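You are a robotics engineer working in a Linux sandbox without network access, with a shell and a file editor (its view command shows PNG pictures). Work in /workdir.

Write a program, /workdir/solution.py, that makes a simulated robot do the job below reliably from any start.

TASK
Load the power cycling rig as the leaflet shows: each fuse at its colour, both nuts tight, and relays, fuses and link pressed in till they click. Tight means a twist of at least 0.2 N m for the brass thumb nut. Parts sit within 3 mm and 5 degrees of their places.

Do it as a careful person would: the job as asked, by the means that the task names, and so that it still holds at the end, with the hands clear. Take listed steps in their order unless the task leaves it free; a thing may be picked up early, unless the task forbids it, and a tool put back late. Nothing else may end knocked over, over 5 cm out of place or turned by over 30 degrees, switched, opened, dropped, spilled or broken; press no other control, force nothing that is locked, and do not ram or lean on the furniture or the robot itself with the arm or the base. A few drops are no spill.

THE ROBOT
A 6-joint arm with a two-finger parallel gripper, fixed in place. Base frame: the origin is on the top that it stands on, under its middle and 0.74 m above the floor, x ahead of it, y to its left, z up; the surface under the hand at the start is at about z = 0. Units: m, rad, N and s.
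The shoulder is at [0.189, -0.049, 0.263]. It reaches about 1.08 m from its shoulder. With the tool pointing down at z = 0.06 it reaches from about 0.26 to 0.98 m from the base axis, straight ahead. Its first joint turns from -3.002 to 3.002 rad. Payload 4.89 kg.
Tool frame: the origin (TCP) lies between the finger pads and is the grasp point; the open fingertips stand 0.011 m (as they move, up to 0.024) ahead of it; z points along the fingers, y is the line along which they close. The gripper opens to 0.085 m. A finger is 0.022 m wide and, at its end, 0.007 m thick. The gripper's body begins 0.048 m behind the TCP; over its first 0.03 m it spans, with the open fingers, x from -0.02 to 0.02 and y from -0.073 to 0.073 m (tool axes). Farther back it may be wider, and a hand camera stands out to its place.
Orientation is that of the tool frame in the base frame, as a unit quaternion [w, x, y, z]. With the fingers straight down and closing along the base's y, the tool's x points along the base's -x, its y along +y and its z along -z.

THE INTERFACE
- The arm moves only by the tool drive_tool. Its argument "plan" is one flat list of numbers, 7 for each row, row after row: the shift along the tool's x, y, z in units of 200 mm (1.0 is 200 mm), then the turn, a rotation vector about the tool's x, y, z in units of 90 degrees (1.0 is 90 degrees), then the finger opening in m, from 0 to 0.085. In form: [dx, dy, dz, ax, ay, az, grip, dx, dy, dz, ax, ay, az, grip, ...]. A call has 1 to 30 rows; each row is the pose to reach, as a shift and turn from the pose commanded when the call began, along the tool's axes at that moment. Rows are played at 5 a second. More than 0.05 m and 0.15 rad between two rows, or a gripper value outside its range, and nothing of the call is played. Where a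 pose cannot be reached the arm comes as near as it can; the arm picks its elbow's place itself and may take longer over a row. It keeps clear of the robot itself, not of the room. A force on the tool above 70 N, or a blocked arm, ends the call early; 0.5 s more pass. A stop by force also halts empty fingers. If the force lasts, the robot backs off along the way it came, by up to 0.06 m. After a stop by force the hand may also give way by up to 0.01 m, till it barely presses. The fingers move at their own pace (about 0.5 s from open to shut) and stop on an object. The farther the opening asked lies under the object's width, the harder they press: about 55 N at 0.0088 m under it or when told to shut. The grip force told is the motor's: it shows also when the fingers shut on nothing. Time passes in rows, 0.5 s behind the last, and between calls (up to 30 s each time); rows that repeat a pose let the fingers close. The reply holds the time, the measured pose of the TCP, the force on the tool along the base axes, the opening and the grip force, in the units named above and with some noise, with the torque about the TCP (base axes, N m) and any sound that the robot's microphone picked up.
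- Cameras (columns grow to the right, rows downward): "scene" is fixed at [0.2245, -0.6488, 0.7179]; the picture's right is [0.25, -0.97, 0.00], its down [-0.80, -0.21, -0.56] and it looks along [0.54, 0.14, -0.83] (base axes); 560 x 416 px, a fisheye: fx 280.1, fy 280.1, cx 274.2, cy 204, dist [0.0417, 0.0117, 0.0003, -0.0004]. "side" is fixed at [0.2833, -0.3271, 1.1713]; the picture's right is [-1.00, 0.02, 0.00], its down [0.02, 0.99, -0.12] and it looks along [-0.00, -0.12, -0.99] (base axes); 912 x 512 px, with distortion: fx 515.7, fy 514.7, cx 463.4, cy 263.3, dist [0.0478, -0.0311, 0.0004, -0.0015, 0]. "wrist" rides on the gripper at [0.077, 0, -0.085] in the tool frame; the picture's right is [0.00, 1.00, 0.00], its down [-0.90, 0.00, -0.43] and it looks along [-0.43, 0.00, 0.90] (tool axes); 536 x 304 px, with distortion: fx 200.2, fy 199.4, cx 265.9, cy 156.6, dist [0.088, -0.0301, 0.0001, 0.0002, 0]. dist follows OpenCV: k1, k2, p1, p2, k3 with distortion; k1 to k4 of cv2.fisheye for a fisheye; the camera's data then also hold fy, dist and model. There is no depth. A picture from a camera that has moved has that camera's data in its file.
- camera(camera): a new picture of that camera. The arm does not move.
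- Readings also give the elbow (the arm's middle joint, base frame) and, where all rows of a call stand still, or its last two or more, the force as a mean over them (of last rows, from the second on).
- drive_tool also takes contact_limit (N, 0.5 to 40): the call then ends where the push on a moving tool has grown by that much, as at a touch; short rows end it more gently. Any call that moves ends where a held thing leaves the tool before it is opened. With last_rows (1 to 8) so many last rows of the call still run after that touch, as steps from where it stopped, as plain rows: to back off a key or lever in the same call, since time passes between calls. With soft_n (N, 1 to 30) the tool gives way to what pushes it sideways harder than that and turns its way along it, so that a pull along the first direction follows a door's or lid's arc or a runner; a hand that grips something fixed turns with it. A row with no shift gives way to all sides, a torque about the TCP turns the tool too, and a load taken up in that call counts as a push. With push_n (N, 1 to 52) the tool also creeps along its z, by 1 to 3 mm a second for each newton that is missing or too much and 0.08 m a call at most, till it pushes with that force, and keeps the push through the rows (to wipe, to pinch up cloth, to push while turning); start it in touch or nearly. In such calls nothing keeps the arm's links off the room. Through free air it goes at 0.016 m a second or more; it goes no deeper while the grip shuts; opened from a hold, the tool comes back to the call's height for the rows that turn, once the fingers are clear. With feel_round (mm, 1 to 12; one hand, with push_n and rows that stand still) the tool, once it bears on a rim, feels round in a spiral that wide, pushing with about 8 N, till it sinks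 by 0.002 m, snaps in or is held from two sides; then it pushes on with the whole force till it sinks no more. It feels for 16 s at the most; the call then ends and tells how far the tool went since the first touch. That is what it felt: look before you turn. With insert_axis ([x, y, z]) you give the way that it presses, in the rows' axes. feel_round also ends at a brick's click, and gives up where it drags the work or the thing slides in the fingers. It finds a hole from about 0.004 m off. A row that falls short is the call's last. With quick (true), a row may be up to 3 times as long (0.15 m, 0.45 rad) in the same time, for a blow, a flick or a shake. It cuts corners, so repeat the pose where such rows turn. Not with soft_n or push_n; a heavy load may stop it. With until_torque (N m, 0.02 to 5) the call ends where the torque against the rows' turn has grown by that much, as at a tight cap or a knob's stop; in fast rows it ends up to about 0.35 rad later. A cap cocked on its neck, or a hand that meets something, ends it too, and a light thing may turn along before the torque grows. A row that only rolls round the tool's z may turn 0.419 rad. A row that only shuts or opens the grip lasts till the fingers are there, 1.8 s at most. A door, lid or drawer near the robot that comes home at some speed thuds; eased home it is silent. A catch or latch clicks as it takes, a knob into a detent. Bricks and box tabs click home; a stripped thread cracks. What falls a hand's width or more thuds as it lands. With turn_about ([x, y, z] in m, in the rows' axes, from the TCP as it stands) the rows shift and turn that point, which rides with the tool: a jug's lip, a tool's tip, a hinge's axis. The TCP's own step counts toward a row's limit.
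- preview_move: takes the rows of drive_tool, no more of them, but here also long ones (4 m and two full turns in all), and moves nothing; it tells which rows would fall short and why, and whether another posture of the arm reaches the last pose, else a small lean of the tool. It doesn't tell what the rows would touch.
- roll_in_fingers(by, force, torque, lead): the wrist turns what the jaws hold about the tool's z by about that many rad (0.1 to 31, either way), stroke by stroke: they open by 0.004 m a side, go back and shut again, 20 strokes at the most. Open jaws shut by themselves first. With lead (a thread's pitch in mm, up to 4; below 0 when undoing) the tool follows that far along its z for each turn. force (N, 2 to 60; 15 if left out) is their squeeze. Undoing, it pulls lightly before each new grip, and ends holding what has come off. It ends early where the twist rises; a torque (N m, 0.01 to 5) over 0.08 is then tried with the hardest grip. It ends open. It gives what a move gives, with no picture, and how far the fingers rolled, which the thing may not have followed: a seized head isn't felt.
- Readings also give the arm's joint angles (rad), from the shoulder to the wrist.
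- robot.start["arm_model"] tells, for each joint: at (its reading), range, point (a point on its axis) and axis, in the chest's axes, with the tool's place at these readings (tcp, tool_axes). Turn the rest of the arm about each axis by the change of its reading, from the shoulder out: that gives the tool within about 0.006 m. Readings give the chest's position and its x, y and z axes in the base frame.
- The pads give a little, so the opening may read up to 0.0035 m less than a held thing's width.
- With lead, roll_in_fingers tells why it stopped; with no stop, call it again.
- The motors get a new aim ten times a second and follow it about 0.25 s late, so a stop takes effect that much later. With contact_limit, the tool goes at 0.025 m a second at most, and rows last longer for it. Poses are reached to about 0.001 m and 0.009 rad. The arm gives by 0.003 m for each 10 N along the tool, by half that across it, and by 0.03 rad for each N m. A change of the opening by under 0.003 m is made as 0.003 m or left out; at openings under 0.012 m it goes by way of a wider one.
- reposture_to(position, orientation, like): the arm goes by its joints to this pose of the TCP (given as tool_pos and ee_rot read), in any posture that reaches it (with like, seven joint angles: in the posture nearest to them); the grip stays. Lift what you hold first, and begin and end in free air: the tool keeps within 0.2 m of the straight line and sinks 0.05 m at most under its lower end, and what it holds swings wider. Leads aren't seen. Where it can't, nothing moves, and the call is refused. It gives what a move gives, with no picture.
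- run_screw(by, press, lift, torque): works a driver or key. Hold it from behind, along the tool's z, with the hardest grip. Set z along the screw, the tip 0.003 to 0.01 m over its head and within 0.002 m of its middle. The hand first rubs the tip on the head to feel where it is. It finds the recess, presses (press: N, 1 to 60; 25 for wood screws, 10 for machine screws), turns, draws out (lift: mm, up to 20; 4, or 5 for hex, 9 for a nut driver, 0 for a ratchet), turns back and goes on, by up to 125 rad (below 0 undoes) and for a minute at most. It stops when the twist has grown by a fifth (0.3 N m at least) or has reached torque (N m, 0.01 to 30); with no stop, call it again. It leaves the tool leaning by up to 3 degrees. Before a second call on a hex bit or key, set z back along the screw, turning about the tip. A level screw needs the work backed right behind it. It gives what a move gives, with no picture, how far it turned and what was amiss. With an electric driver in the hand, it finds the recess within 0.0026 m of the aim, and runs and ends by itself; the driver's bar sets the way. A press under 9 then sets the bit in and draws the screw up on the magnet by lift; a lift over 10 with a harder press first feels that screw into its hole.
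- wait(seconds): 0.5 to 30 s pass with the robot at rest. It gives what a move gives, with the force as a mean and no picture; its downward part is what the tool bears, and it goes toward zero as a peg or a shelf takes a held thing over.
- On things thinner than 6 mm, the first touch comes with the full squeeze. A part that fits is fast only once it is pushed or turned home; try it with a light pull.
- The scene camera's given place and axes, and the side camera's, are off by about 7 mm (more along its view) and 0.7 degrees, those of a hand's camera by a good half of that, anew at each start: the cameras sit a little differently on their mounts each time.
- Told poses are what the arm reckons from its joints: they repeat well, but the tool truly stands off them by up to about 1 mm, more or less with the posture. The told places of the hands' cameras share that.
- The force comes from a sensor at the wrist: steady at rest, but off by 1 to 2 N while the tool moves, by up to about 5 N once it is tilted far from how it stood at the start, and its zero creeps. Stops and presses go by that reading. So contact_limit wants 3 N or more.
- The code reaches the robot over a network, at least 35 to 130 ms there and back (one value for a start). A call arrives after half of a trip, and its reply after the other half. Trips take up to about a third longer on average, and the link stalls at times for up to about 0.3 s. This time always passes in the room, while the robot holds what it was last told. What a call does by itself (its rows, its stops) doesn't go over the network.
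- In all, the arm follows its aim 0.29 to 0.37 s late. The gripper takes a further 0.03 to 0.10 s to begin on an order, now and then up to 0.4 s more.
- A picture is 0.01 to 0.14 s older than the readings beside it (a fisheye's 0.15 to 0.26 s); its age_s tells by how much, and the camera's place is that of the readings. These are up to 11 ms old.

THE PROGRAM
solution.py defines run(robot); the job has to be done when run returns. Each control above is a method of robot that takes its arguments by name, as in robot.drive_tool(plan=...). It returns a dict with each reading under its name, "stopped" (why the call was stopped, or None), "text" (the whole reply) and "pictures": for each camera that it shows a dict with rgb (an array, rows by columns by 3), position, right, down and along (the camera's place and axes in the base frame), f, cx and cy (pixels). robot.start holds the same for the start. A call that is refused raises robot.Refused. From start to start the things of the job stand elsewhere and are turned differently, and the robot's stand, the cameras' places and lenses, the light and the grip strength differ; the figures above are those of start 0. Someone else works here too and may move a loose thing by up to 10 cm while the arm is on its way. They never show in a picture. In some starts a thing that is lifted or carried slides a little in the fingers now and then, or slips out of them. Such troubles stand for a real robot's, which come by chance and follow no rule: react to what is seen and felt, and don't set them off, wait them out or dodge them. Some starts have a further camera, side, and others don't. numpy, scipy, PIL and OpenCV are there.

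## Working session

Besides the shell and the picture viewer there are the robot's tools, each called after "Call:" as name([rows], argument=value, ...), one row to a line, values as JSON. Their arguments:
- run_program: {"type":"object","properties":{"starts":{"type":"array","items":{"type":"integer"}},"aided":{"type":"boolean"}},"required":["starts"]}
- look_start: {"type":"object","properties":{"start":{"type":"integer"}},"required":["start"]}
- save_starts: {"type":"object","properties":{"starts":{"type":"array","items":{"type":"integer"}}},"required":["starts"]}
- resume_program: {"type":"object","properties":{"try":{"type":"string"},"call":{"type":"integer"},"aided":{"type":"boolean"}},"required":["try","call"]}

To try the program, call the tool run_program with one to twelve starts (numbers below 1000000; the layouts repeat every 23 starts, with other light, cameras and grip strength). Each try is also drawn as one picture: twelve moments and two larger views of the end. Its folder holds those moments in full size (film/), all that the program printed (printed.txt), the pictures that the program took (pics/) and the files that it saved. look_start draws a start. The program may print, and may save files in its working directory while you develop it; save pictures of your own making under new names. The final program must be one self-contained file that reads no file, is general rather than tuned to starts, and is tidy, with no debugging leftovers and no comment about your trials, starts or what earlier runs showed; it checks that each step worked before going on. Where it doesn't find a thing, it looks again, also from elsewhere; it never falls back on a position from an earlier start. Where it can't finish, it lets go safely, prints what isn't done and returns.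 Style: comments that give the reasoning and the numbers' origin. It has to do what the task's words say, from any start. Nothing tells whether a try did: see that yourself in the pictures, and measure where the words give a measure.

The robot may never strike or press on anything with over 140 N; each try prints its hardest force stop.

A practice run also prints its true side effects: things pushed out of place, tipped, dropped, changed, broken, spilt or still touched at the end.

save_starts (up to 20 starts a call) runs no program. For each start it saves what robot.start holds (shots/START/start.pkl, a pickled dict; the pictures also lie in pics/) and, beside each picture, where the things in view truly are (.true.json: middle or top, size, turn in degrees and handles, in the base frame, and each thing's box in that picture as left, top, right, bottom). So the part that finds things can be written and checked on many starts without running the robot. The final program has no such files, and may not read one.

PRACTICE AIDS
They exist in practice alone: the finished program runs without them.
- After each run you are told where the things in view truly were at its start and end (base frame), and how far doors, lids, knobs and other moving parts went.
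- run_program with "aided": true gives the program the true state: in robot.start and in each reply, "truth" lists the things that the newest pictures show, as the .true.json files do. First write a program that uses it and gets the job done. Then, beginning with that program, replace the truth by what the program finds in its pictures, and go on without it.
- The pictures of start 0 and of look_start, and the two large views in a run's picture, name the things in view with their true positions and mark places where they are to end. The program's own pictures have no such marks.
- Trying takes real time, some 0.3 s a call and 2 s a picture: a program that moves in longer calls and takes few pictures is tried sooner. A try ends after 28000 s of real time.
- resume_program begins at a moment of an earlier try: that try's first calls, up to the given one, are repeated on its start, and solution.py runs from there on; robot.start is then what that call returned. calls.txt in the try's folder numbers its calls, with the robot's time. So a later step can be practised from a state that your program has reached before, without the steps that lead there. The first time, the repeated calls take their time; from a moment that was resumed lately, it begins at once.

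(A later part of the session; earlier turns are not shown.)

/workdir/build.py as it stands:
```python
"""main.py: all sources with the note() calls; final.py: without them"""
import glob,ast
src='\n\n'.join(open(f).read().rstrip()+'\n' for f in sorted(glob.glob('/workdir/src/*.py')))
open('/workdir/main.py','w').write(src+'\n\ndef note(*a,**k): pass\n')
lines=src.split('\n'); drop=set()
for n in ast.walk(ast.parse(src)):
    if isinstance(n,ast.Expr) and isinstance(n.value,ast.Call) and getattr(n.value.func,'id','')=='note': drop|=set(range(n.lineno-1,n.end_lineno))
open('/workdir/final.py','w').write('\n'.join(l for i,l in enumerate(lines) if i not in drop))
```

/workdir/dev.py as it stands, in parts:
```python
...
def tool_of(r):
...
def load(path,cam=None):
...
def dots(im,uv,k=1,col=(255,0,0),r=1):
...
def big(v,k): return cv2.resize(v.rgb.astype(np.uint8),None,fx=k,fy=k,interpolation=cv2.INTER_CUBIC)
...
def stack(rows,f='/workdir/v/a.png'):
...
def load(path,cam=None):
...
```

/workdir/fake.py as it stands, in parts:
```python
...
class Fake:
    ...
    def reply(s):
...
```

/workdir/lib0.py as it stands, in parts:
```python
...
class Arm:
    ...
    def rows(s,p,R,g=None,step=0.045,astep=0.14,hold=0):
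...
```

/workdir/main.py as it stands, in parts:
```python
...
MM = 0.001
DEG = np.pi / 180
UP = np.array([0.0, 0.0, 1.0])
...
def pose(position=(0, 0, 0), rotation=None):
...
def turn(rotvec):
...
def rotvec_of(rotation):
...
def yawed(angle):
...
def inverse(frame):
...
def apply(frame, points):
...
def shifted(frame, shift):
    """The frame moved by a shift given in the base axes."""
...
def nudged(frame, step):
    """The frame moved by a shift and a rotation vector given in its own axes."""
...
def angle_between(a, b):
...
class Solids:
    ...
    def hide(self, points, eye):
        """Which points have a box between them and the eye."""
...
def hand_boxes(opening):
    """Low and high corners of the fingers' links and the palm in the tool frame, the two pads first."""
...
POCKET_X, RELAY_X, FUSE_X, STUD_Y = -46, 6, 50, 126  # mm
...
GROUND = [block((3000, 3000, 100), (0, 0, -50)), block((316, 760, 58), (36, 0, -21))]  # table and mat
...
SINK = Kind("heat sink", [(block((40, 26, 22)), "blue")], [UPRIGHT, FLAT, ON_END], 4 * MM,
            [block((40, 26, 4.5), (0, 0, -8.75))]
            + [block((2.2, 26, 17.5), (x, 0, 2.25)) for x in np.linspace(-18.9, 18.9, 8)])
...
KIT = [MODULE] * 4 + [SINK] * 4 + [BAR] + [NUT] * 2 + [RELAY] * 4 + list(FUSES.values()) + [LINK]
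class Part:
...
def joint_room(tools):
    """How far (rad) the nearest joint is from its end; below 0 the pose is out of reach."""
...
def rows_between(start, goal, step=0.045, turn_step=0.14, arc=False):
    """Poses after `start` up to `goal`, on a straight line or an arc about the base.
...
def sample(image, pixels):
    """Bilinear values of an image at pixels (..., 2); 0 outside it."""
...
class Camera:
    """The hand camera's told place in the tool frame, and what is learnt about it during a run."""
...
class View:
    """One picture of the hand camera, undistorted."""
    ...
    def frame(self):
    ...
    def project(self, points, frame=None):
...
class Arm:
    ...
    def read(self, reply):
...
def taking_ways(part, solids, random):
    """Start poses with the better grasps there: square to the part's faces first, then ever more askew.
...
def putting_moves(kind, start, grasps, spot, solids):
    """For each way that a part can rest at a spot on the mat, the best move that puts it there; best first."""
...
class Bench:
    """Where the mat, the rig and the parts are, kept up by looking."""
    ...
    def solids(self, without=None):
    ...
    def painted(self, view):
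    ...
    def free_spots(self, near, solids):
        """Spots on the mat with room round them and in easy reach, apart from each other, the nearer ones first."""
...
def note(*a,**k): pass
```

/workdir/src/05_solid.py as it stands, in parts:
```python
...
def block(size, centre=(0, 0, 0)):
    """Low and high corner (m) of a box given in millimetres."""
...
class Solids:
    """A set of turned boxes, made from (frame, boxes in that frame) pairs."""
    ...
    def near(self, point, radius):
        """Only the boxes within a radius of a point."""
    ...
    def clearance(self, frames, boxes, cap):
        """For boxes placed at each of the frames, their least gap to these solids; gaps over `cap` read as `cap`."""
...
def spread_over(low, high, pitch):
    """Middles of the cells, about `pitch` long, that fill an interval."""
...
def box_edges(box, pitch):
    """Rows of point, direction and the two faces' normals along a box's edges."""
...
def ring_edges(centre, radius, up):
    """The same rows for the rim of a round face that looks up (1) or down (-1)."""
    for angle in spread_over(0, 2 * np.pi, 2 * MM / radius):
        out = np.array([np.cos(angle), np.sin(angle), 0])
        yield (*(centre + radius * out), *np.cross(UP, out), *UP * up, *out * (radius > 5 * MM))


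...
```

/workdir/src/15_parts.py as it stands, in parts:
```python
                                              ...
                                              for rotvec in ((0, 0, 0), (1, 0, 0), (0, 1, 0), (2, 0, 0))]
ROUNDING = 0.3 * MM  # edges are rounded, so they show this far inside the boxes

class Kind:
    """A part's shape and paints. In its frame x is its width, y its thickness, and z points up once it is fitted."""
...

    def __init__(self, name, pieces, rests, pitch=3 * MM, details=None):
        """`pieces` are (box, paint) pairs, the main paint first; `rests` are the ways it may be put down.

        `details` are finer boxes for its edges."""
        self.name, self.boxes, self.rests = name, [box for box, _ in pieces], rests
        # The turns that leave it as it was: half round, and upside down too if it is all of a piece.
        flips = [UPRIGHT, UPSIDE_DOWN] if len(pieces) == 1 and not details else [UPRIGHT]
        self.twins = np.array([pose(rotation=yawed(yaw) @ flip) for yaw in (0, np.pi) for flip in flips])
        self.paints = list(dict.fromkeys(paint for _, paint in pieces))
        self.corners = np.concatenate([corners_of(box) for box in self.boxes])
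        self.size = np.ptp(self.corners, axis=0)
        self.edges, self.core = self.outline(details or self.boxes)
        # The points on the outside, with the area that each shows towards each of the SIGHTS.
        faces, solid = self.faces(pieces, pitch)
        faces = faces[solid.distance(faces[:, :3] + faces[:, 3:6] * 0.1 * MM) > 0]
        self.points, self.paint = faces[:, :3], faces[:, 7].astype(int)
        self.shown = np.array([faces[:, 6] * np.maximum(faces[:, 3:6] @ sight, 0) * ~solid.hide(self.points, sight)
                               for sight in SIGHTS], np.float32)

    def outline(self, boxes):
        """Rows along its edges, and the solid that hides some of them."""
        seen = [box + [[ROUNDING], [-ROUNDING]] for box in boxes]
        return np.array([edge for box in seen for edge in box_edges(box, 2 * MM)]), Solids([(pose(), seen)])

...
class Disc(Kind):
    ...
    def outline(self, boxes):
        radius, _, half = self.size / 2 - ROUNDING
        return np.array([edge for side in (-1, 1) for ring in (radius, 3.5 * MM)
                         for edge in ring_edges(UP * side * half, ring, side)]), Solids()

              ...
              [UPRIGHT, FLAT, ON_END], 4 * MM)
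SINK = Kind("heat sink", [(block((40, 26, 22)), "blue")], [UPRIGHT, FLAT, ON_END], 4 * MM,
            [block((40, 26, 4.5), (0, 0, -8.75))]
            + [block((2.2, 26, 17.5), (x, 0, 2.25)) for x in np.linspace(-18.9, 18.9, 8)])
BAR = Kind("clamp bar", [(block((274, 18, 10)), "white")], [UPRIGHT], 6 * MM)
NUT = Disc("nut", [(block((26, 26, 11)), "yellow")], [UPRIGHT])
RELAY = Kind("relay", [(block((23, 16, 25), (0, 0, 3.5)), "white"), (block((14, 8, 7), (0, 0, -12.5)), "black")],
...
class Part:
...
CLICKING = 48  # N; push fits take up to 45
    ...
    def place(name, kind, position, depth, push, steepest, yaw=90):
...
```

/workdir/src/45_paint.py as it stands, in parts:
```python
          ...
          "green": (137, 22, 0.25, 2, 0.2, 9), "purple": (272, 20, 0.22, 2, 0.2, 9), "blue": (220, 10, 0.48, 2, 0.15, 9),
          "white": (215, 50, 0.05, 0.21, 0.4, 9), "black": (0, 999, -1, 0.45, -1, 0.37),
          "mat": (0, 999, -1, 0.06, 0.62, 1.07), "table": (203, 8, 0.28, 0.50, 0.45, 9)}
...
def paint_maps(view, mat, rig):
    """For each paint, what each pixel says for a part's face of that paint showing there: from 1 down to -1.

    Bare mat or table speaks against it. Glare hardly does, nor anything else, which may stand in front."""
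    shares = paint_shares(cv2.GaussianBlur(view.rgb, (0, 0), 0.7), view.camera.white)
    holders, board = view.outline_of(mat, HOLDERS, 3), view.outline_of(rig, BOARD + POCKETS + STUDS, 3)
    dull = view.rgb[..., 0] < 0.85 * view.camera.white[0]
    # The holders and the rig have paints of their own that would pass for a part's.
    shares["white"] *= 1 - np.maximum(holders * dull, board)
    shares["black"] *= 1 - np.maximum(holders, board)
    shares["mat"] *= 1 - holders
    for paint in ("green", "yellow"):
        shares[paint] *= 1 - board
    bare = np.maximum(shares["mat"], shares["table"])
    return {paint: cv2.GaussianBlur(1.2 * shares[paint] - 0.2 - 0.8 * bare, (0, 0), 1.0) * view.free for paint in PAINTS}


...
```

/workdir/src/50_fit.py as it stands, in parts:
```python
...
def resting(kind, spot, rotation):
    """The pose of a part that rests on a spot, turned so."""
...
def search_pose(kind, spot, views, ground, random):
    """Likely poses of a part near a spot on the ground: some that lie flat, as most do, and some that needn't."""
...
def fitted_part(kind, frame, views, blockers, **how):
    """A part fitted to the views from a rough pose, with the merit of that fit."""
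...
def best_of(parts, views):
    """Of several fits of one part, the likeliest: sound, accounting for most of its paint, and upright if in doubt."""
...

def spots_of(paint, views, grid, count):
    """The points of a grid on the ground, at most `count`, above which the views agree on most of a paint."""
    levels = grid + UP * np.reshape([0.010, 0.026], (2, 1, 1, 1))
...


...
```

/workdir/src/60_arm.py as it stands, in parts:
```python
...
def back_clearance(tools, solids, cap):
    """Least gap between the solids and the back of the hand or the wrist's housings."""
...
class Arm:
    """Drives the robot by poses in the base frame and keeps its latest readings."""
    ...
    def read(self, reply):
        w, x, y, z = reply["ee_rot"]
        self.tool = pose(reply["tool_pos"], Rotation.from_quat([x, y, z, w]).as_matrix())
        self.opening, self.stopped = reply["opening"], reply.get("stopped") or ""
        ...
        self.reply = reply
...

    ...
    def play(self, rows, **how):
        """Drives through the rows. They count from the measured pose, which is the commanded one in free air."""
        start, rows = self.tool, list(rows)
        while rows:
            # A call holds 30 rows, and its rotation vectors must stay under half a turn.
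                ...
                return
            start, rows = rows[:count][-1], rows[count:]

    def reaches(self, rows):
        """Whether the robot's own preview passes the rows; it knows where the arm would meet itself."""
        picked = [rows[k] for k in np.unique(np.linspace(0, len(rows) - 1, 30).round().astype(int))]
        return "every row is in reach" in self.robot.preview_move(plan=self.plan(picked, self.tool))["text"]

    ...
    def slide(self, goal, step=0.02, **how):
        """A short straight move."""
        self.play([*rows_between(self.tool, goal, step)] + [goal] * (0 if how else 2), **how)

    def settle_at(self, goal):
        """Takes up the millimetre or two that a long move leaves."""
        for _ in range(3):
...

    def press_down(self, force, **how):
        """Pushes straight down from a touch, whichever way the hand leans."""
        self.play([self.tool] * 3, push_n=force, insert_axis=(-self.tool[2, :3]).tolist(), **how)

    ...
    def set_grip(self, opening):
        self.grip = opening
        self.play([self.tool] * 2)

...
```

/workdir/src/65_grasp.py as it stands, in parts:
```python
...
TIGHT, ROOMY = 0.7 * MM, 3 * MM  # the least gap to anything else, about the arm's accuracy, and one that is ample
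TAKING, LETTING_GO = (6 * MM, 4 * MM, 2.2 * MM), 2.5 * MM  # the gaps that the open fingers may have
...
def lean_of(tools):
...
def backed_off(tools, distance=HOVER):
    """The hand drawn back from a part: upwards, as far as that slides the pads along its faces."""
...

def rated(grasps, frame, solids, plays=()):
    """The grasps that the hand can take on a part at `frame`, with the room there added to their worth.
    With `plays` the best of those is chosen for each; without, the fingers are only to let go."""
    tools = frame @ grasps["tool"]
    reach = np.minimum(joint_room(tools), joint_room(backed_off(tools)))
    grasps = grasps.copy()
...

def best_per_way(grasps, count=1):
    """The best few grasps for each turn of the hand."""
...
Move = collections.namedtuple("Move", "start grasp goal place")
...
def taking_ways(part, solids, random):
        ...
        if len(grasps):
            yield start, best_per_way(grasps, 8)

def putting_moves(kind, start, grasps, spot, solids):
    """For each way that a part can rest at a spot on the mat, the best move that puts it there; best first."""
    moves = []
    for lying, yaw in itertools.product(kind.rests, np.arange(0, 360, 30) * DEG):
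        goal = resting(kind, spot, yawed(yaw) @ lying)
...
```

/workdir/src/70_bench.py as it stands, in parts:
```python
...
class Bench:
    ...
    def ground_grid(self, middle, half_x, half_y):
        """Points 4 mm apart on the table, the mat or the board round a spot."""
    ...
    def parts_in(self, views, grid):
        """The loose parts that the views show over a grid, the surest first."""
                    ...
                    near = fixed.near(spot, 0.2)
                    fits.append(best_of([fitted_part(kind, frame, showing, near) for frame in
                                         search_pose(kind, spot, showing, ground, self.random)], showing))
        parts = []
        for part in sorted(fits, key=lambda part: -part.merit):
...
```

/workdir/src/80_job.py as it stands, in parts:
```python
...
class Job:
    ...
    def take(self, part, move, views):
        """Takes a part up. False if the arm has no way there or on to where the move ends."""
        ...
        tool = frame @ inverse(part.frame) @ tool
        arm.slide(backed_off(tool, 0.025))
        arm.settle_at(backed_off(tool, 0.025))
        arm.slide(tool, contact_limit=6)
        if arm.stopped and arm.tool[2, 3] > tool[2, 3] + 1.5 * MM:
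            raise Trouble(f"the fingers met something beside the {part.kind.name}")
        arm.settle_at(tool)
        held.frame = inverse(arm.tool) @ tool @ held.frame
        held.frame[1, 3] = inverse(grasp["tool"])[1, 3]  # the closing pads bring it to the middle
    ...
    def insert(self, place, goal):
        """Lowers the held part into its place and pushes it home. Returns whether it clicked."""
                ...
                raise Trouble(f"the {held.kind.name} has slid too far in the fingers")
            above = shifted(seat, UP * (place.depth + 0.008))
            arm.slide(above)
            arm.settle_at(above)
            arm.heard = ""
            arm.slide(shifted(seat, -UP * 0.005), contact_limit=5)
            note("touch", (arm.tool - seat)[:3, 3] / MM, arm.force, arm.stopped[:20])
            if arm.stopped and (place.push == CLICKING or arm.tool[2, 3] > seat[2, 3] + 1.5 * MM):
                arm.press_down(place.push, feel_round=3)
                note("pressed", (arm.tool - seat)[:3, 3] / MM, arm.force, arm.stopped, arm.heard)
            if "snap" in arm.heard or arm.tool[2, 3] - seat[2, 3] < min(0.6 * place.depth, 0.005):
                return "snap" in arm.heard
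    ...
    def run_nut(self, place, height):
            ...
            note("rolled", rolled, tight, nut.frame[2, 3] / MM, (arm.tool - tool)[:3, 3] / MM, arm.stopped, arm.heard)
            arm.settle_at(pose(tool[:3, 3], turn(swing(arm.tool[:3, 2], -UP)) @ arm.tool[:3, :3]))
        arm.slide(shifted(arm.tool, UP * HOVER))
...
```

```bash
cd /workdir; head -c 6500 runs/016_start0/notes.txt; tail -3 runs/016_start0/notes.txt
```

```text
59 t68 r168 close module 1.14 [72.2 -184.0 14.9] [0.2 -0.0 -0.1] 0.837
62 t73 r180 pregrasp 1.14 1.2
71 t86 r204 grip 0.026 0.0261 [-0.2 0.3 0.6]
72 t88 r210 move channel 1's module 22.5 0.837 0
75 t91 r222 hover [-0.0 0.2 0.0] 0.808 [0.2 0.2 -0.2] [0.1 -1.0 0.0]
80 t99 r247 touch [-0.0 -0.4 0.7] [0.0 0.2 0.9] stopped in row 2: th
91 t112 r280 close module 1.14 [120.2 -317.1 15.2] [0.2 -0.2 0.0] 1.37
95 t118 r291 pregrasp 1.14 1.14
100 t126 r307 grip 0.026 0.0261 [-0.3 0.2 1.1]
101 t127 r313 move channel 2's module 22.5 1.37 0
104 t131 r324 hover [0.1 0.0 0.0] 0.757 [0.2 0.2 2.8] [-0.0 0.7 0.2]
109 t139 r348 touch [-0.2 0.3 1.5] [0.0 0.6 0.8] stopped in row 2: th
110 t156 r444 pressed [0.8 -0.7 1.1] [-0.2 0.4 7.0]  
121 t168 r479 close module 1.09 [10.2 -336.8 15.1] [-0.3 0.0 -0.3] 2.57
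125 t174 r492 pregrasp 1.09 1.22
130 t182 r508 grip 0.026 0.0261 [-0.1 0.5 1.2]
131 t184 r514 move channel 3's module 22.1 2.57 0
134 t188 r528 hover [0.1 -0.1 0.0] 0.548 [-0.0 0.1 -0.1] [-0.1 -0.8 0.1]
139 t196 r554 touch [0.0 -0.3 2.0] [0.2 0.0 1.4] stopped in row 2: th
140 t208 r625 pressed [0.2 1.2 0.6] [0.6 -0.2 8.0] stopped in row 3: it sank and bears again, or is held from two sides; the commanded pose is now the measured one 
152 t220 r663 close module 1.01 [206.0 -150.0 12.4] [0.3 0.1 0.1] 12.2
155 t227 r675 pregrasp 1.01 0.979
160 t234 r693 grip 0.026 0.0261 [0.0 -0.3 0.6]
161 t236 r698 move channel 4's module 22.4 9.18 5
163 t238 r703 TROUBLE the part slipped out of the fingers stopped in row 5: the held thing left the tool; the commanded pose is now the measured one
174 t248 r731 close module 1.1 [169.9 -151.3 14.9] [51.4 -83.6 -0.1] 0.868
177 t259 r754 pregrasp 1.1 1.21
183 t268 r771 grip 0.026 0.0261 [0.1 0.1 0.7]
184 t270 r777 move channel 4's module 22.5 0.868 0
187 t273 r785 hover [-0.4 0.1 0.0] 0.693 [0.2 0.2 -0.5] [-0.0 -0.3 0.1]
189 t277 r796 touch [-0.0 -0.5 0.6] [-0.2 1.8 6.4] stopped in row 2: th
201 t290 r823 inspect channel 1's module 0.795 [-0.5 -0.0 0.3] [0.3 -0.6 -0.3]
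201 t290 r823 inspect channel 2's module 0.725 [-0.1 -0.7 0.3] [0.0 1.1 0.1]
201 t290 r823 inspect channel 3's module 0.701 [-0.2 0.2 0.2] [0.4 0.6 0.2]
201 t290 r823 inspect channel 4's module 0.707 [-0.7 0.1 0.4] [0.5 0.7 0.1]
210 t300 r847 close heat sink 1.01 [24.2 -242.1 18.9] [-0.7 -0.9 -0.9] 179.2
213 t305 r858 pregrasp 1.01 1.04
218 t313 r874 grip 0.026 0.0261 [0.3 0.7 -1.8]
219 t314 r879 move None 17.9 54.6 35
233 t332 r926 close heat sink 0.881 [63.4 -321.7 19.1] [0.0 0.3 -0.2] 0.769
236 t339 r936 pregrasp 0.881 0.944
242 t348 r953 grip 0.026 0.0261 [-0.2 0.3 1.0]
243 t350 r958 move channel 1's heat sink 25.6 0.769 0
246 t353 r968 hover [0.3 -0.3 0.0] 0.469 [0.0 0.1 -0.2] [-0.0 -0.2 0.0]
251 t361 r989 touch [0.3 -0.1 0.7] [0.2 0.4 0.7] stopped in row 1: th
262 t373 r1015 close heat sink 0.874 [205.9 -287.2 16.5] [1.1 0.1 -0.9] 17.5
265 t379 r1027 pregrasp 0.874 0.927
273 t390 r1048 grip 0.026 0.0261 [0.0 -0.1 -0.1]
274 t392 r1052 move channel 2's heat sink 25.5 17.5 0
277 t396 r1064 hover [0.2 0.0 0.0] 0.556 [0.4 0.2 2.4] [-0.0 7.4 0.1]
279 t399 r1075 touch [0.3 -0.3 2.5] [0.2 1.3 0.9] stopped in row 1: th
280 t408 r1128 pressed [-0.5 0.4 -1.0] [-0.2 0.8 8.1] stopped in row 3: it sank and bears again, or is held from two sides; the commanded pose is now the measured one 
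291 t420 r1162 close heat sink 0.925 [200.0 -201.8 17.6] [-1.7 2.0 2.6] 160.0
294 t426 r1175 pregrasp 0.925 0.772
302 t438 r1205 grip 0.04 0.0402 [-0.1 1.1 -1.4]
303 t440 r1211 move None 16.6 39.2 55
317 t456 r1262 close heat sink 0.899 [25.3 -240.5 27.8] [-0.6 -0.1 -0.7] 90.1
317 t456 r1267 TROUBLE the hand can't take the heat sink 
327 t470 r1300 close heat sink 0.966 [25.3 -239.9 27.8] [-0.0 0.6 -0.0] 91.1
327 t470 r1305 TROUBLE the hand can't take the heat sink 
337 t486 r1341 close heat sink 0.931 [25.2 -240.2 28.0] [-0.1 -0.3 0.2] 90.6
337 t486 r1347 TROUBLE the hand can't take the heat sink 
347 t502 r1381 close heat sink 0.842 [25.2 -240.0 27.8] [-0.0 0.2 -0.1] 89.5
347 t502 r1386 TROUBLE the hand can't take the heat sink 
357 t518 r1424 close heat sink 0.923 [25.3 -240.6 28.0] [0.1 -0.6 0.2] 89.8
357 t518 r1429 TROUBLE the hand can't take the heat sink 
367 t536 r1489 close heat sink 0.751 [159.8 -195.3 20.5] [0.3 -0.3 -1.3] 89.3
371 t544 r1514 pregrasp 0.751 0.799
379 t556 r1558 grip 0.04 0.0402 [-0.6 2.9 0.5]
380 t558 r1567 move None 8.31 54.3 35
395 t579 r1627 close heat sink 0.806 [160.6 -194.5 18.9] [-0.1 0.7 -0.6] 1.26
399 t586 r1646 pregrasp 0.806 0.909
406 t596 r1670 grip 0.026 0.0265 [-0.4 0.7 -0.0]
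407 t598 r1677 move channel 3's heat sink 25.1 5.24 5
410 t602 r1693 hover [-0.1 -0.1 0.0] 0.628 [2.4 0.1 3.7] [0.0 7.4 0.0]
415 t610 r1718 touch [-0.3 0.6 3.3] [-0.7 0.6 0.5] stopped in row 1: th
416 t620 r1800 pressed [0.5 2.5 0.2] [-0.6 0.4 7.7] stopped in row 3: it sank and bears again, or is held from two sides; the commanded pose is now the measured one 
427 t631 r1839 close heat sink 0.91 [24.5 -240.0 28.1] [-0.7 0.6 0.1] 89.4
427 t631 r1844 TROUBLE the hand can't take the heat sink 
437 t648 r1877 close heat sink 1 [25.1 -240.5 28.4] [0.6 -0.5 0.3] 89.4
437 t648 r1885 TROUBLE the hand can't take the heat sink 
447 t667 r1916 close heat sink 0.934 [25.2 -240.6 28.1] [0.0 -0.0 -0.4] 89.9
447 t667 r1922 TROUBLE the hand can't take the heat sink 
457 t684 r1949 close heat sink 0.896 [25.5 -239.9 28.0] [0.3 0.6 -0.1] 90.4
457 t684 r1957 TROUBLE the hand can't take the heat sink 
467 t703 r1989 close heat sink 0.747 [25.7 -240.6 28.1] [0.3 -0.7 0.1] 92
467 t703 r1996 TROUBLE the hand can't take the heat sink 
457 t684 r1957 TROUBLE the hand can't take the heat sink 
467 t703 r1989 close heat sink 0.747 [25.7 -240.6 28.1] [0.3 -0.7 0.1] 92
467 t703 r1996 TROUBLE the hand can't take the heat sink 
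```

```bash
cd /workdir; cat >> dev.py <<'E'

K={k.name:k for k in KIT}
def notes(run):
    f=open(f'/workdir/runs/{run}/notes.pkl','rb'); out=[]
    while True:
        try: out.append(pickle.load(f))
        except (EOFError,pickle.UnpicklingError): return out
def part_of(t): return Part(K[t[0]],t[1],t[2])
class Run:
    def __init__(s,run):
        s.name=run=os.path.basename(glob.glob(f'/workdir/runs/{run}')[0]); s.L=rec.read(run); s.N=notes(run); st=s.L[0][2]; s.cam=Camera(st['pictures']['wrist'],tool_of(st))
        if s.N: s.cam.mount_error=s.N[-1]['mount']; s.cam.white=s.N[-1]['white']
    def reading(s,i):
        while s.L[i][0] in('camera','preview_move'): i-=1
        return s.L[i][2]
    def view(s,i,b=None):
        r=s.reading(i); v=View(s.cam,s.L[i][2]['pictures']['wrist'],np.array(r['tool_pos']),r['opening']); v.call=i
        return b.painted(v) if b else v
    def pics(s,a=0,b=10**9): return [i for i,l in enumerate(s.L) if l[0]=='camera' and a<=i<=b]
    def tagged(s,tag): return [n for n in s.N if n['tag']==tag]
    def at(s,call,tag=None): return [n for n in s.N if n['call']==call and tag in(None,n['tag'])][0]
    def bench(s,n):
        class A: pass
        a=A(); a.camera=s.cam; b=Bench(a); b.mat,b.rig=n['mat'],n['rig']; b.loose=[part_of(t) for t in n['loose']]; b.fitted=[part_of(t) for t in n['fitted']]; return b
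def crop(v,part=None,k=4,r=40,at=None,col=(255,0,0),frame=None):
    im=big(v,k); f=frame if frame is not None else (part.frame if part else None)
    if part is not None:
        E=part.kind.edges; eye=apply(inverse(f),v.frame[:3,3]); d=eye-E[:,:3]
        E=E[np.maximum((d*E[:,6:9]).sum(1),(d*E[:,9:12]).sum(1))>0]; E=E[~part.kind.core.hide(E[:,:3],eye)]; dots(im,v.project(apply(f,E[:,:3])),k,r=0.7,col=col)
    c=v.project(f[:3,3] if at is None else at).round().astype(int); c=np.clip(c,r,[535-r,303-r])
    return im[(c[1]-r)*k:(c[1]+r)*k,(c[0]-r)*k:(c[0]+r)*k]
E
cat > t19.py <<'E'
from dev import *
R=Run('016_start0'); rows=[]
for call in (210,291,317):
    n=R.at(call,'close'); p=part_of(n['keep'][0]); V=[R.view(i) for _,i in n['keep'][1]]
    rows.append([crop(v,None,3,36,at=p.frame[:3,3]) for v in V]+[crop(v,p,3,36) for v in V])
rows.append([])
for call in (104,277,410):
    n=R.at(call,'hover'); v=R.view(call); a,b=[part_of(t) for t in n['keep'][:2]]
    rows[-1]+=[crop(v,a,2,54,frame=v.tool@a.frame),crop(v,b,2,54,frame=v.tool@b.frame)]
stack(rows)
n=R.at(317,'close'); b=R.bench(n); p=b.loose[0]; S=b.solids(p); print(p.frame)
for start,G in itertools.islice(taking_ways(p,S,b.random),1):
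    print(len(G),np.unique(G['width']))
    for spot in b.free_spots(p.frame[:3,3],S):
        print(apply(inverse(b.mat),spot),[(round(m.goal[2,2]),round(m.grasp['worth'])) for m in putting_moves(p.kind,start,G,spot,S)][:40:4])
E
python3 t19.py
```

```text
[[ 0.0021 -0.0038 -1.      0.2699]
 [ 0.0058 -1.      0.0038 -0.6806]
 [-1.     -0.0058 -0.0021  0.0277]
 [ 0.      0.      0.      1.    ]]
544 [0.022 0.026]
[ 0.025 -0.24   0.008] [(0, 26), (0, 26), (0, 26)]
[ 0.055 -0.315  0.008] [(0, 26), (0, 26), (0, 26)]
[-0.05  -0.27   0.008] [(0, 26), (0, 26), (0, 26)]
[ 0.13  -0.27   0.008] [(0, 26), (0, 26), (0, 26)]
```

View /workdir/v/a.png

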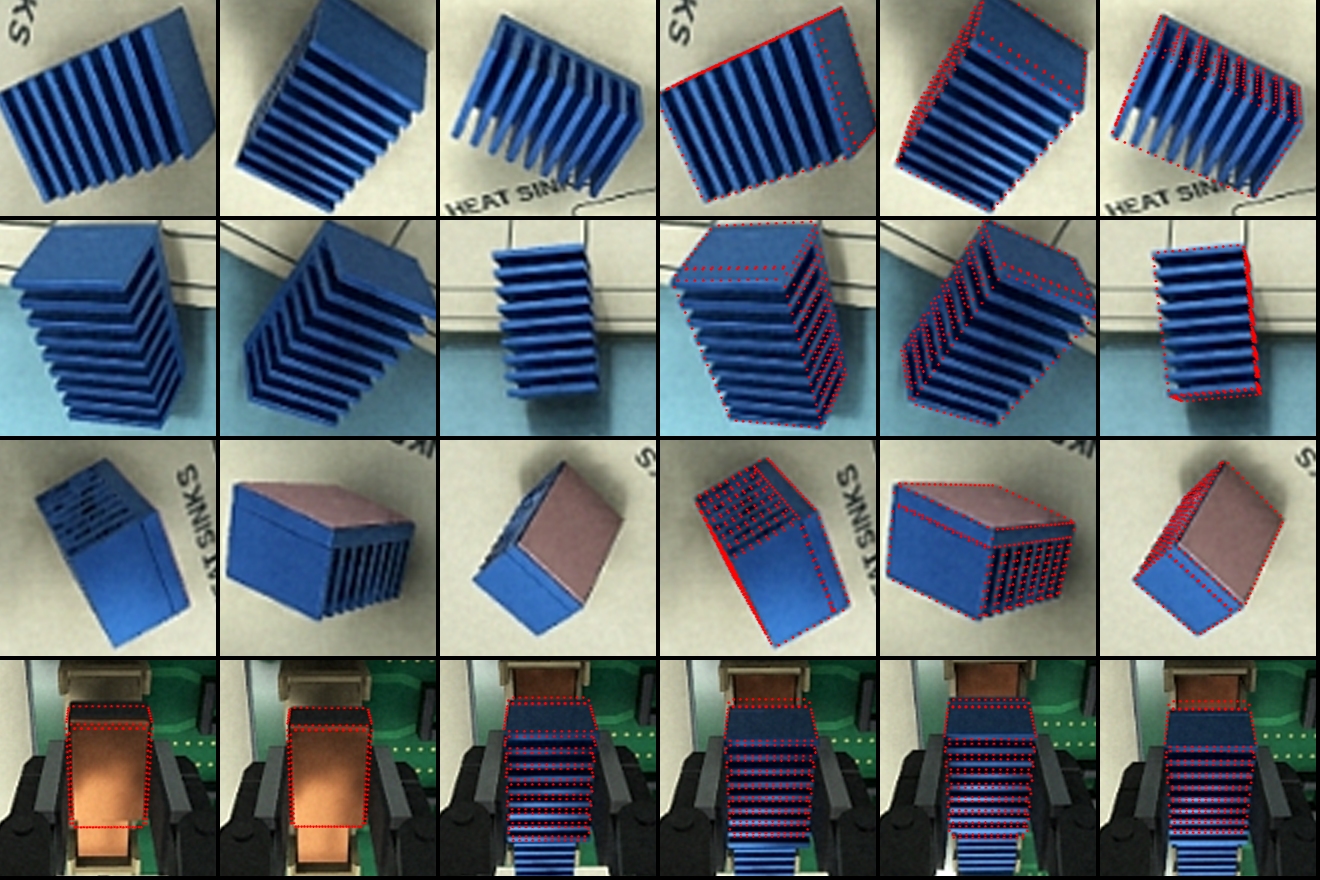

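```bash
cd /workdir; for d in runs/015_*; do echo $d $(stat -c '%w' $d/log.pkl | cut -c12-19) $(stat -c '%y' $d/log.pkl | cut -c12-19); done; du -sh runs/016_start0; df -h /workdir | tail -1; cat > t19.py <<'E'
from dev import *
R=Run('016_start0')
for n in R.tagged('close'):
    p=part_of(n['keep'][0])
    if p.kind is SINK and abs(p.frame[2,2])<0.2:
        for _,i in n['keep'][1]:
            v=R.view(i); P=apply(p.frame,[[x,y,-0.011] for x in (-0.01,0,0.01) for y in (-0.006,0.006)])
            if (v.frame[:3,3]-P[0])@p.frame[:3,2]<-0.02:
                c=np.median(sample(v.rgb,v.project(P)),0)/R.cam.white; print(np.round(cv2.cvtColor(np.float32([[c]]),cv2.COLOR_RGB2HSV)[0,0],2),end=' ')
print()
for i in list(range(62,73))+list(range(104,113)):
    n,kw,r=R.L[i]
    if n=='drive_tool': print(i,len(kw['plan'])//7,{k:v for k,v in kw.items() if k not in('plan','insert_axis')},r['time'],r['tool_pos'],r['ee_rot'],(r['stopped'] or '')[:150])
print(R.L[110][2]['text'][-500:])
E
python3 t19.py
```

```text
runs/015_start23 08:28:33 08:29:52
runs/015_start24 08:29:05 08:30:30
runs/015_start26 08:29:45 08:31:04
runs/015_start27 08:29:44 08:31:02
runs/015_start28 08:28:30 08:29:46
runs/015_start29 08:28:33 08:29:49
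runs/015_start30 08:29:04 08:30:27
runs/015_start31 08:29:44 08:31:10
runs/015_start32 08:28:34 08:29:49
runs/015_start34 08:29:39 08:31:02
runs/015_start35 08:29:02 08:30:25
runs/015_start37 08:29:04 08:30:23
82M	runs/016_start0
/dev/vda        252G  2.3G   79G   3% /
[326.79   0.19   0.53] [342.42   0.22   0.59] [336.58   0.2    0.57] [336.51   0.21   0.58] [342.83   0.23   0.64] [335.29   0.2    0.52] [317.76   0.19   0.49] [340.76   0.22   0.62] [339.09   0.2    0.6 ] [347.96   0.22   0.56] [344.74   0.22   0.6 ] [342.22   0.2    0.62] 
63 3 {} 74.8 [0.316, -0.6245, 0.0609] [0.003, 0.749, 0.663, 0.004] 
64 3 {} 76.2 [0.3158, -0.6235, 0.0598] [0.007, 0.746, 0.666, 0.001] 
65 3 {} 77.5 [0.3168, -0.6235, 0.061] [0.003, 0.749, 0.663, 0.004] 
66 3 {} 79.0 [0.316, -0.6246, 0.0599] [0.007, 0.749, 0.663, 0.001] 
67 2 {'contact_limit': 6} 80.7 [0.317, -0.6235, 0.0361] [0.003, 0.746, 0.666, 0.004] 
68 3 {} 82.1 [0.3162, -0.6247, 0.035] [0.007, 0.749, 0.663, 0.002] 
69 3 {} 83.4 [0.316, -0.6239, 0.0351] [0.007, 0.749, 0.663, 0.002] 
70 3 {} 84.8 [0.317, -0.6238, 0.0361] [0.003, 0.749, 0.663, 0.003] 
71 2 {} 86.1 [0.3171, -0.6238, 0.0362] [0.003, 0.746, 0.666, 0.004] 
72 5 {} 87.9 [0.3171, -0.6237, 0.081] [0.003, 0.746, 0.666, 0.004] 
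105 3 {} 132.6 [0.1984, -0.4675, 0.0942] [0.003, 0.709, 0.705, -0.011] 
106 3 {} 133.9 [0.1986, -0.4682, 0.0926] [0.005, 0.706, 0.708, -0.007] 
107 3 {} 135.3 [0.1986, -0.4682, 0.0926] [0.005, 0.706, 0.708, -0.007] 
108 3 {} 136.6 [0.1984, -0.4673, 0.0936] [0.008, 0.709, 0.705, -0.003] 
109 2 {'contact_limit': 5} 138.8 [0.1984, -0.4675, 0.0676] [0.005, 0.706, 0.708, -0.006] stopped in row 2: the force on the tool changed by as much as was asked; the commanded pose now lies on the row's line, as far along as the tool got
110 3 {'push_n': 15, 'feel_round': 3} 156.1 [0.1994, -0.4685, 0.0672] [-0.004, 0.708, 0.707, 0.0] 
111 2 {} 157.9 [0.1993, -0.4685, 0.0672] [-0.004, 0.708, 0.707, 0.0] 
112 5 {} 159.7 [0.2016, -0.4681, 0.1095] [-0.001, 0.708, 0.706, 0.004] 
5, 0.0672]
ee_rot: [-0.004, 0.708, 0.707, 0.0]
ft_force: [-6.2, 0.5, 8.8]
mean force: [-0.24, 0.39, 6.99]
wrist_torque: [0.19, 0.02, -0.01]
opening: 0.0261
grip_force: 54.8
joint angles: [-1.557, 0.428, 0.0, 2.192, 2.615, 1.576, 0.016]
elbow: [0.07, -0.1759, 0.6498]
joints allow a turn about the tool's z of: [2.967, -2.967]
the tool went since the first touch: [0.001, -0.0009, -0.0003]
chest position: [0.0, 0.0, 0.263]
chest axes: [[1.0, 0.0, 0.0001], [0.0, 1.0, -0.0001], [-0.0001, 0.0001, 1.0]]
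```

```bash
cd /workdir
python3 - <<'E'
import re
def sub(p,*pairs):
    p='/workdir/src/'+p; s=open(p).read()
    for a,b in pairs:
        assert a in s,(p,a)
        s=s.replace(a,b)
    open(p,'w').write(s)
open('/workdir/ed.py','w').write('''def sub(p,*pairs):
    p='/workdir/src/'+p; s=open(p).read()
    for a,b in pairs:
        assert a in s,(p,a)
        s=s.replace(a,b)
    open(p,'w').write(s)
def between(p,a,b,new):
    p='/workdir/src/'+p; s=open(p).read(); i=s.index(a); j=s.index(b,i) if b else len(s)
    open(p,'w').write(s[:i]+new+s[j:])
''')
import sys; sys.path.insert(0,'/workdir')
from ed import *
sub('45_paint.py',('''          "white": (215''','''          "pink": (335, 22, 0.13, 0.36, 0.3, 9),
          "white": (215'''),
('''    return {paint: cv2.GaussianBlur(1.2 * shares[paint] - 0.2 - 0.8 * bare, (0, 0), 1.0) * view.free for paint in PAINTS}''',
'''    return {paint: (cv2.GaussianBlur(1.2 * shares[paint] - 0.2 - 0.8 * bare, (0, 0), 1.0) * view.free).astype(np.float16)
            for paint in PAINTS if paint not in ("mat", "table")}'''))
sub('15_parts.py',('''[(block((40, 26, 22)), "blue")], [UPRIGHT, FLAT, ON_END], 4 * MM,
            [block((40, 26, 4.5), (0, 0, -8.75))]''','''[(block((40, 26, 21), (0, 0, 0.5)), "blue"), (block((40, 26, 1), (0, 0, -10.5)), "pink")],
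            [UPRIGHT, FLAT, ON_END], 4 * MM, [block((40, 26, 4.5), (0, 0, -8.75))]'''),
("if len(pieces) == 1 and not details else","if len(pieces) == 1 else"),
('''BAR = Kind("clamp bar", [(block((274, 18, 10)), "white")], [UPRIGHT], 6 * MM)''','''BAR = Kind("clamp bar", [(block((274, 18, 10)), "white")], [UPRIGHT], 6 * MM, holes=(-STUD_Y, STUD_Y))'''),
('''[(block((26, 26, 11)), "yellow")], [UPRIGHT])''','''[(block((26, 26, 11)), "yellow")], [UPRIGHT], holes=(0,))'''),
("pitch=3 * MM, details=None):","pitch=3 * MM, details=None, holes=()):"),
("`details` are finer boxes for its edges.","`details` are finer boxes for its edges, and `holes` the places (mm) along x where a stud goes through."),
('''        self.edges, self.core = self.outline(details or self.boxes)
''','''        edges, self.core = self.outline(details or self.boxes)
        self.edges = np.array(edges + [edge for x in holes for side in (-1, 1) for edge in
                                       ring_edges(np.array([x * MM, 0, side * self.size[2] / 2]), HOLE_RADIUS, side)])
'''),
("return np.array([edge for box in seen for edge in box_edges(box, 2 * MM)]), Solids","return [edge for box in seen for edge in box_edges(box, 2 * MM)], Solids"),
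('''        return np.array([edge for side in (-1, 1) for ring in (radius, 3.5 * MM)
                         for edge in ring_edges(UP * side * half, ring, side)]), Solids()''','''        return [edge for side in (-1, 1) for edge in ring_edges(UP * side * half, radius, side)], Solids()'''),
("ROUNDING = 0.3","HOLE_RADIUS = 3.6 * MM\nROUNDING = 0.3"))
sub('05_solid.py',("spread_over(0, 2 * np.pi, 2 * MM / radius)","spread_over(0, 2 * np.pi, min(2 * MM / radius, 0.3))"))
between('60_arm.py','    def settle_at','    def press_down','')
sub('60_arm.py',('''        self.tool = pose(reply["tool_pos"]''','''        self.tool = self.aim = pose(reply["tool_pos"]'''),
('''        """Drives through the rows. They count from the measured pose, which is the commanded one in free air."""
        start, rows = self.tool, list(rows)
''','''        """Drives through the rows. The robot counts them from its commanded pose, of which `aim` is the estimate."""
        start, rows = self.aim, list(rows)
'''),
('''            start, rows = rows[:count][-1], rows[count:]
''','''            start, rows = rows[:count][-1], rows[count:]
        # The arm stops up to half a millimetre beside its command, to either side. A larger miss is the estimate's.
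        miss = inverse(self.tool) @ start
        if np.linalg.norm(miss[:3, 3]) < 1.5 * MM:
            self.aim = nudged(self.tool, np.r_[miss[:3, 3], rotvec_of(miss[:3, :3])] / 2)
'''),
("self.play([self.tool] * 3, push_n","self.play([self.aim] * 3, push_n"),
("self.play([self.tool] * 2)","self.play([self.aim] * 2)"),
("self.play([*rows_between(self.tool, goal, step)] + [goal] * (0 if how else 2), **how)","self.play([*rows_between(self.aim, goal, step)] + [goal] * (0 if how else 1), **how)"))
between('80_job.py','        arm.settle_at(backed_off','        arm.slide(tool, contact_limit=6)','')
sub('80_job.py',("        arm.settle_at(tool)\n",""),("arm.slide(backed_off(tool, 0.025))","arm.slide(backed_off(tool, 0.022))"),
('''            above = shifted(seat, UP * (place.depth + 0.008))
            arm.slide(above)
            arm.settle_at(above)
''','''            arm.slide(shifted(seat, UP * (place.depth + 0.007)))
'''),
('''            if arm.stopped and (place.push == CLICKING or arm.tool[2, 3] > seat[2, 3] + 1.5 * MM):
                arm.press_down(place.push, feel_round=3)
                note("pressed", (arm.tool - seat)[:3, 3] / MM, arm.force, arm.stopped, arm.heard)
''','''            short = arm.tool[2, 3] - seat[2, 3]
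            if arm.stopped and short > 0.75 * place.depth:
                arm.press_down(place.push, feel_round=3)
                note("felt", (arm.tool - seat)[:3, 3] / MM, arm.force, arm.stopped[:50], arm.heard)
            elif arm.stopped and place.push == CLICKING:
                arm.press_down(place.push)
                note("pressed", (arm.tool - seat)[:3, 3] / MM, arm.force, arm.stopped[:50], arm.heard)
            elif short > 1.2 * MM:
                arm.slide(shifted(arm.tool, -UP * (short + 0.004)), contact_limit=place.push)
                note("pushed", (arm.tool - seat)[:3, 3] / MM, arm.force, arm.stopped[:50], arm.heard)
'''),
("            arm.settle_at(pose(tool[:3, 3], turn(swing","            arm.slide(pose(tool[:3, 3], turn(swing"))
sub('65_grasp.py',('''def rated(grasps''','''def pad_room(grasps, frame, solids):
    """The gap between the solids and the pads of each grasp, shut on a part at `frame`."""
    room = np.zeros(len(grasps))
    for width in np.unique(grasps["width"]):
        these = grasps["width"] == width
        room[these] = solids.clearance(frame @ grasps["tool"][these], hand_boxes(width)[:2], ROOMY)
    return room


def rated(grasps'''))
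between('65_grasp.py','    tools = frame @ grasps["tool"]\n    reach','def best_per_way','''    near, around = solids.near(frame[:3, 3], 0.15), solids.near(frame[:3, 3], 0.4)
    shut, tools = pad_room(grasps, frame, near), frame @ grasps["tool"]
    reach = np.minimum(joint_room(tools), joint_room(backed_off(tools)))
    kept = [grasps[:0]]
    for width in np.unique(grasps["width"]):
        these = (grasps["width"] == width) & (shut > TIGHT) & (reach > 0.03)
        some = grasps[these]
        # Play between the open fingers and the part is of use only as far as there is room outside them too.
        rooms = np.array([np.minimum(near.clearance(tools[these], hand_boxes(width + 2 * play), ROOMY), 0.6 * play)
                          for play in plays or [LETTING_GO]])
        room = np.min([rooms.max(0), shut[these], back_clearance(tools[these], around, 3 * ROOMY) / 3], 0)
        if plays:
            some["play"] = np.take(plays, rooms.argmax(0))
        # Near a joint's end, or leaning far, the arm is less sure to go where it is told.
        some["worth"] += (3 * np.sqrt(np.maximum(room, 0) / MM) + 8 * np.minimum(reach[these], 0.3)
                          - (lean_of(tools[these]) / (40 * DEG)) ** 2)
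        kept.append(some[room > TIGHT])
    return np.concatenate(kept)


''')
sub('65_grasp.py',("yield start, best_per_way(grasps, 8)","yield start, grasps"))
between('65_grasp.py','    moves = []\n    for lying, yaw',None,'''    moves, ground = [], Solids([(pose(spot), GROUND[:1])])
    for lying in [rest @ twin[:3, :3] for rest in kind.rests for twin in kind.twins]:
        level = resting(kind, spot, lying)
        some = grasps[lean_of(level @ grasps["tool"]) < 60 * DEG]
        some = best_per_way(some[pad_room(some, level, ground) > 1.5 * MM], 2)
        for yaw in np.arange(0, 360, 30) * DEG:
            goal = resting(kind, spot, yawed(yaw) @ lying)
            fit = rated(some, goal, solids)
            if len(fit) and solids.clearance(shifted(goal, UP * 0.006)[None], kind.boxes, 0.006)[0] > 0.005:
                fit["worth"] -= (goal[2, 3] - spot[2]) / (4 * MM)  # what stands tall may topple as the fingers open
                moves.append(Move(start, fit[fit["worth"].argmax()], goal, None))
    return sorted(moves, key=lambda move: -move.grasp["worth"])
''')
sub('70_bench.py',('''                    fits.append(best_of([fitted_part(kind, frame, showing, near) for frame in
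                                         search_pose(kind, spot, showing, ground, self.random)], showing))
''','''                    fits.append(best_fit(kind, search_pose(kind, spot, showing, ground, self.random), showing, near))
'''))
sub('50_fit.py',('''def spots_of(''','''def best_fit(kind, frames, views, blockers):
    """The best fit from some rough poses. Edges along a part, or evenly spaced, don't draw it lengthways, so that is tried."""
    best = best_of([fitted_part(kind, frame, views, blockers) for frame in frames], views)
    if best.merit < 0.45:
        return best
    slides = [x for x in (-15, -12, -9, -6, -3, 3, 6, 9, 12, 15) if abs(x) * MM < kind.size[0] / 6]
    return best_of([best] + [fitted_part(kind, best.frame @ pose([x * MM, 0, 0]), views, blockers) for x in slides], views)


def spots_of('''))
E
python3 build.py
cat > t20.py <<'E'
# re-run the close-look detection on logged views
from dev import *
def job(a):
    R=Run(a); out=[]
    for n in R.tagged('close'):
        p=part_of(n['keep'][0])
        if len(sys.argv)>2 and sys.argv[2] not in p.kind.name: continue
        b=R.bench(n); V=[R.view(i,b) for _,i in n['keep'][1]]; t=time.time()
        F=[q for q in b.parts_in(V,b.ground_grid(p.frame[:3,3],0.05,0.05)) if q.kind is p.kind]
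        q=min(F,key=lambda q:np.linalg.norm(q.frame[:3,3]-p.frame[:3,3]))
        print(a,n['call'],p.kind.name,'%.2f>%.2f'%(p.merit,q.merit),np.round((q.frame-p.frame)[:3,3]*1000,1),'tilt %.0f>%.0f'%(angle_between(p.frame[:3,2],UP)/DEG,angle_between(q.frame[:3,2],UP)/DEG),'%.1fs'%(time.time()-t))
job(sys.argv[1])
E
export OMP_NUM_THREADS=1 OPENBLAS_NUM_THREADS=1; python3 t20.py 016_start0 sink | head -9; python3 t18.py 5 27
```

```text
016_start0 210 heat sink 1.01>0.94 [ 0.1  0.1 -0.1] tilt 179>1 2.5s
016_start0 233 heat sink 0.88>0.89 [-0.1 -0.   0. ] tilt 1>0 3.0s
016_start0 262 heat sink 0.87>0.86 [ 0.1  0.3 -0.9] tilt 18>14 1.3s
016_start0 291 heat sink 0.93>0.86 [ 0.3 -0.1 -0.3] tilt 160>19 1.3s
016_start0 317 heat sink 0.90>1.01 [-0.   0.  -0.3] tilt 90>90 0.8s
016_start0 327 heat sink 0.97>0.96 [0.3 0.1 0.6] tilt 91>90 1.9s
016_start0 337 heat sink 0.93>0.93 [-0.3 -1.   0.1] tilt 91>89 3.4s
016_start0 347 heat sink 0.84>1.01 [-0.3  0.2 -2.2] tilt 90>89 1.1s
016_start0 357 heat sink 0.92>0.94 [0.1 0.1 0.2] tilt 90>90 4.8s
27: | | | | | Rrel[k0 n1 w21 l6/5 up0.0 d0.15>19 1s] Rrel[k0 n1 w21 l5/5 up0.0 d0.15>19 1s] | Ryel[k0 n1 w10 l6/5 up0.0 d0.09>13 1s] Rgre[k0 n1 w20 l0/0 up0.0 d0.11>13 1s] Rora[k0 n1 w18 l19/5 up0.0 d0.20>13 1s] | 20s
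5: | Rmod[k0 n1 w7 l49/55 up1.0 d0.29>22 3s] | Rhea[k0 n7 w21 l37/55 up1.0 d0.18>25 1s] | | | | Ryel[k0 n1 w15 l1/0 up0.0 d0.16>10 1s] | 21s
```

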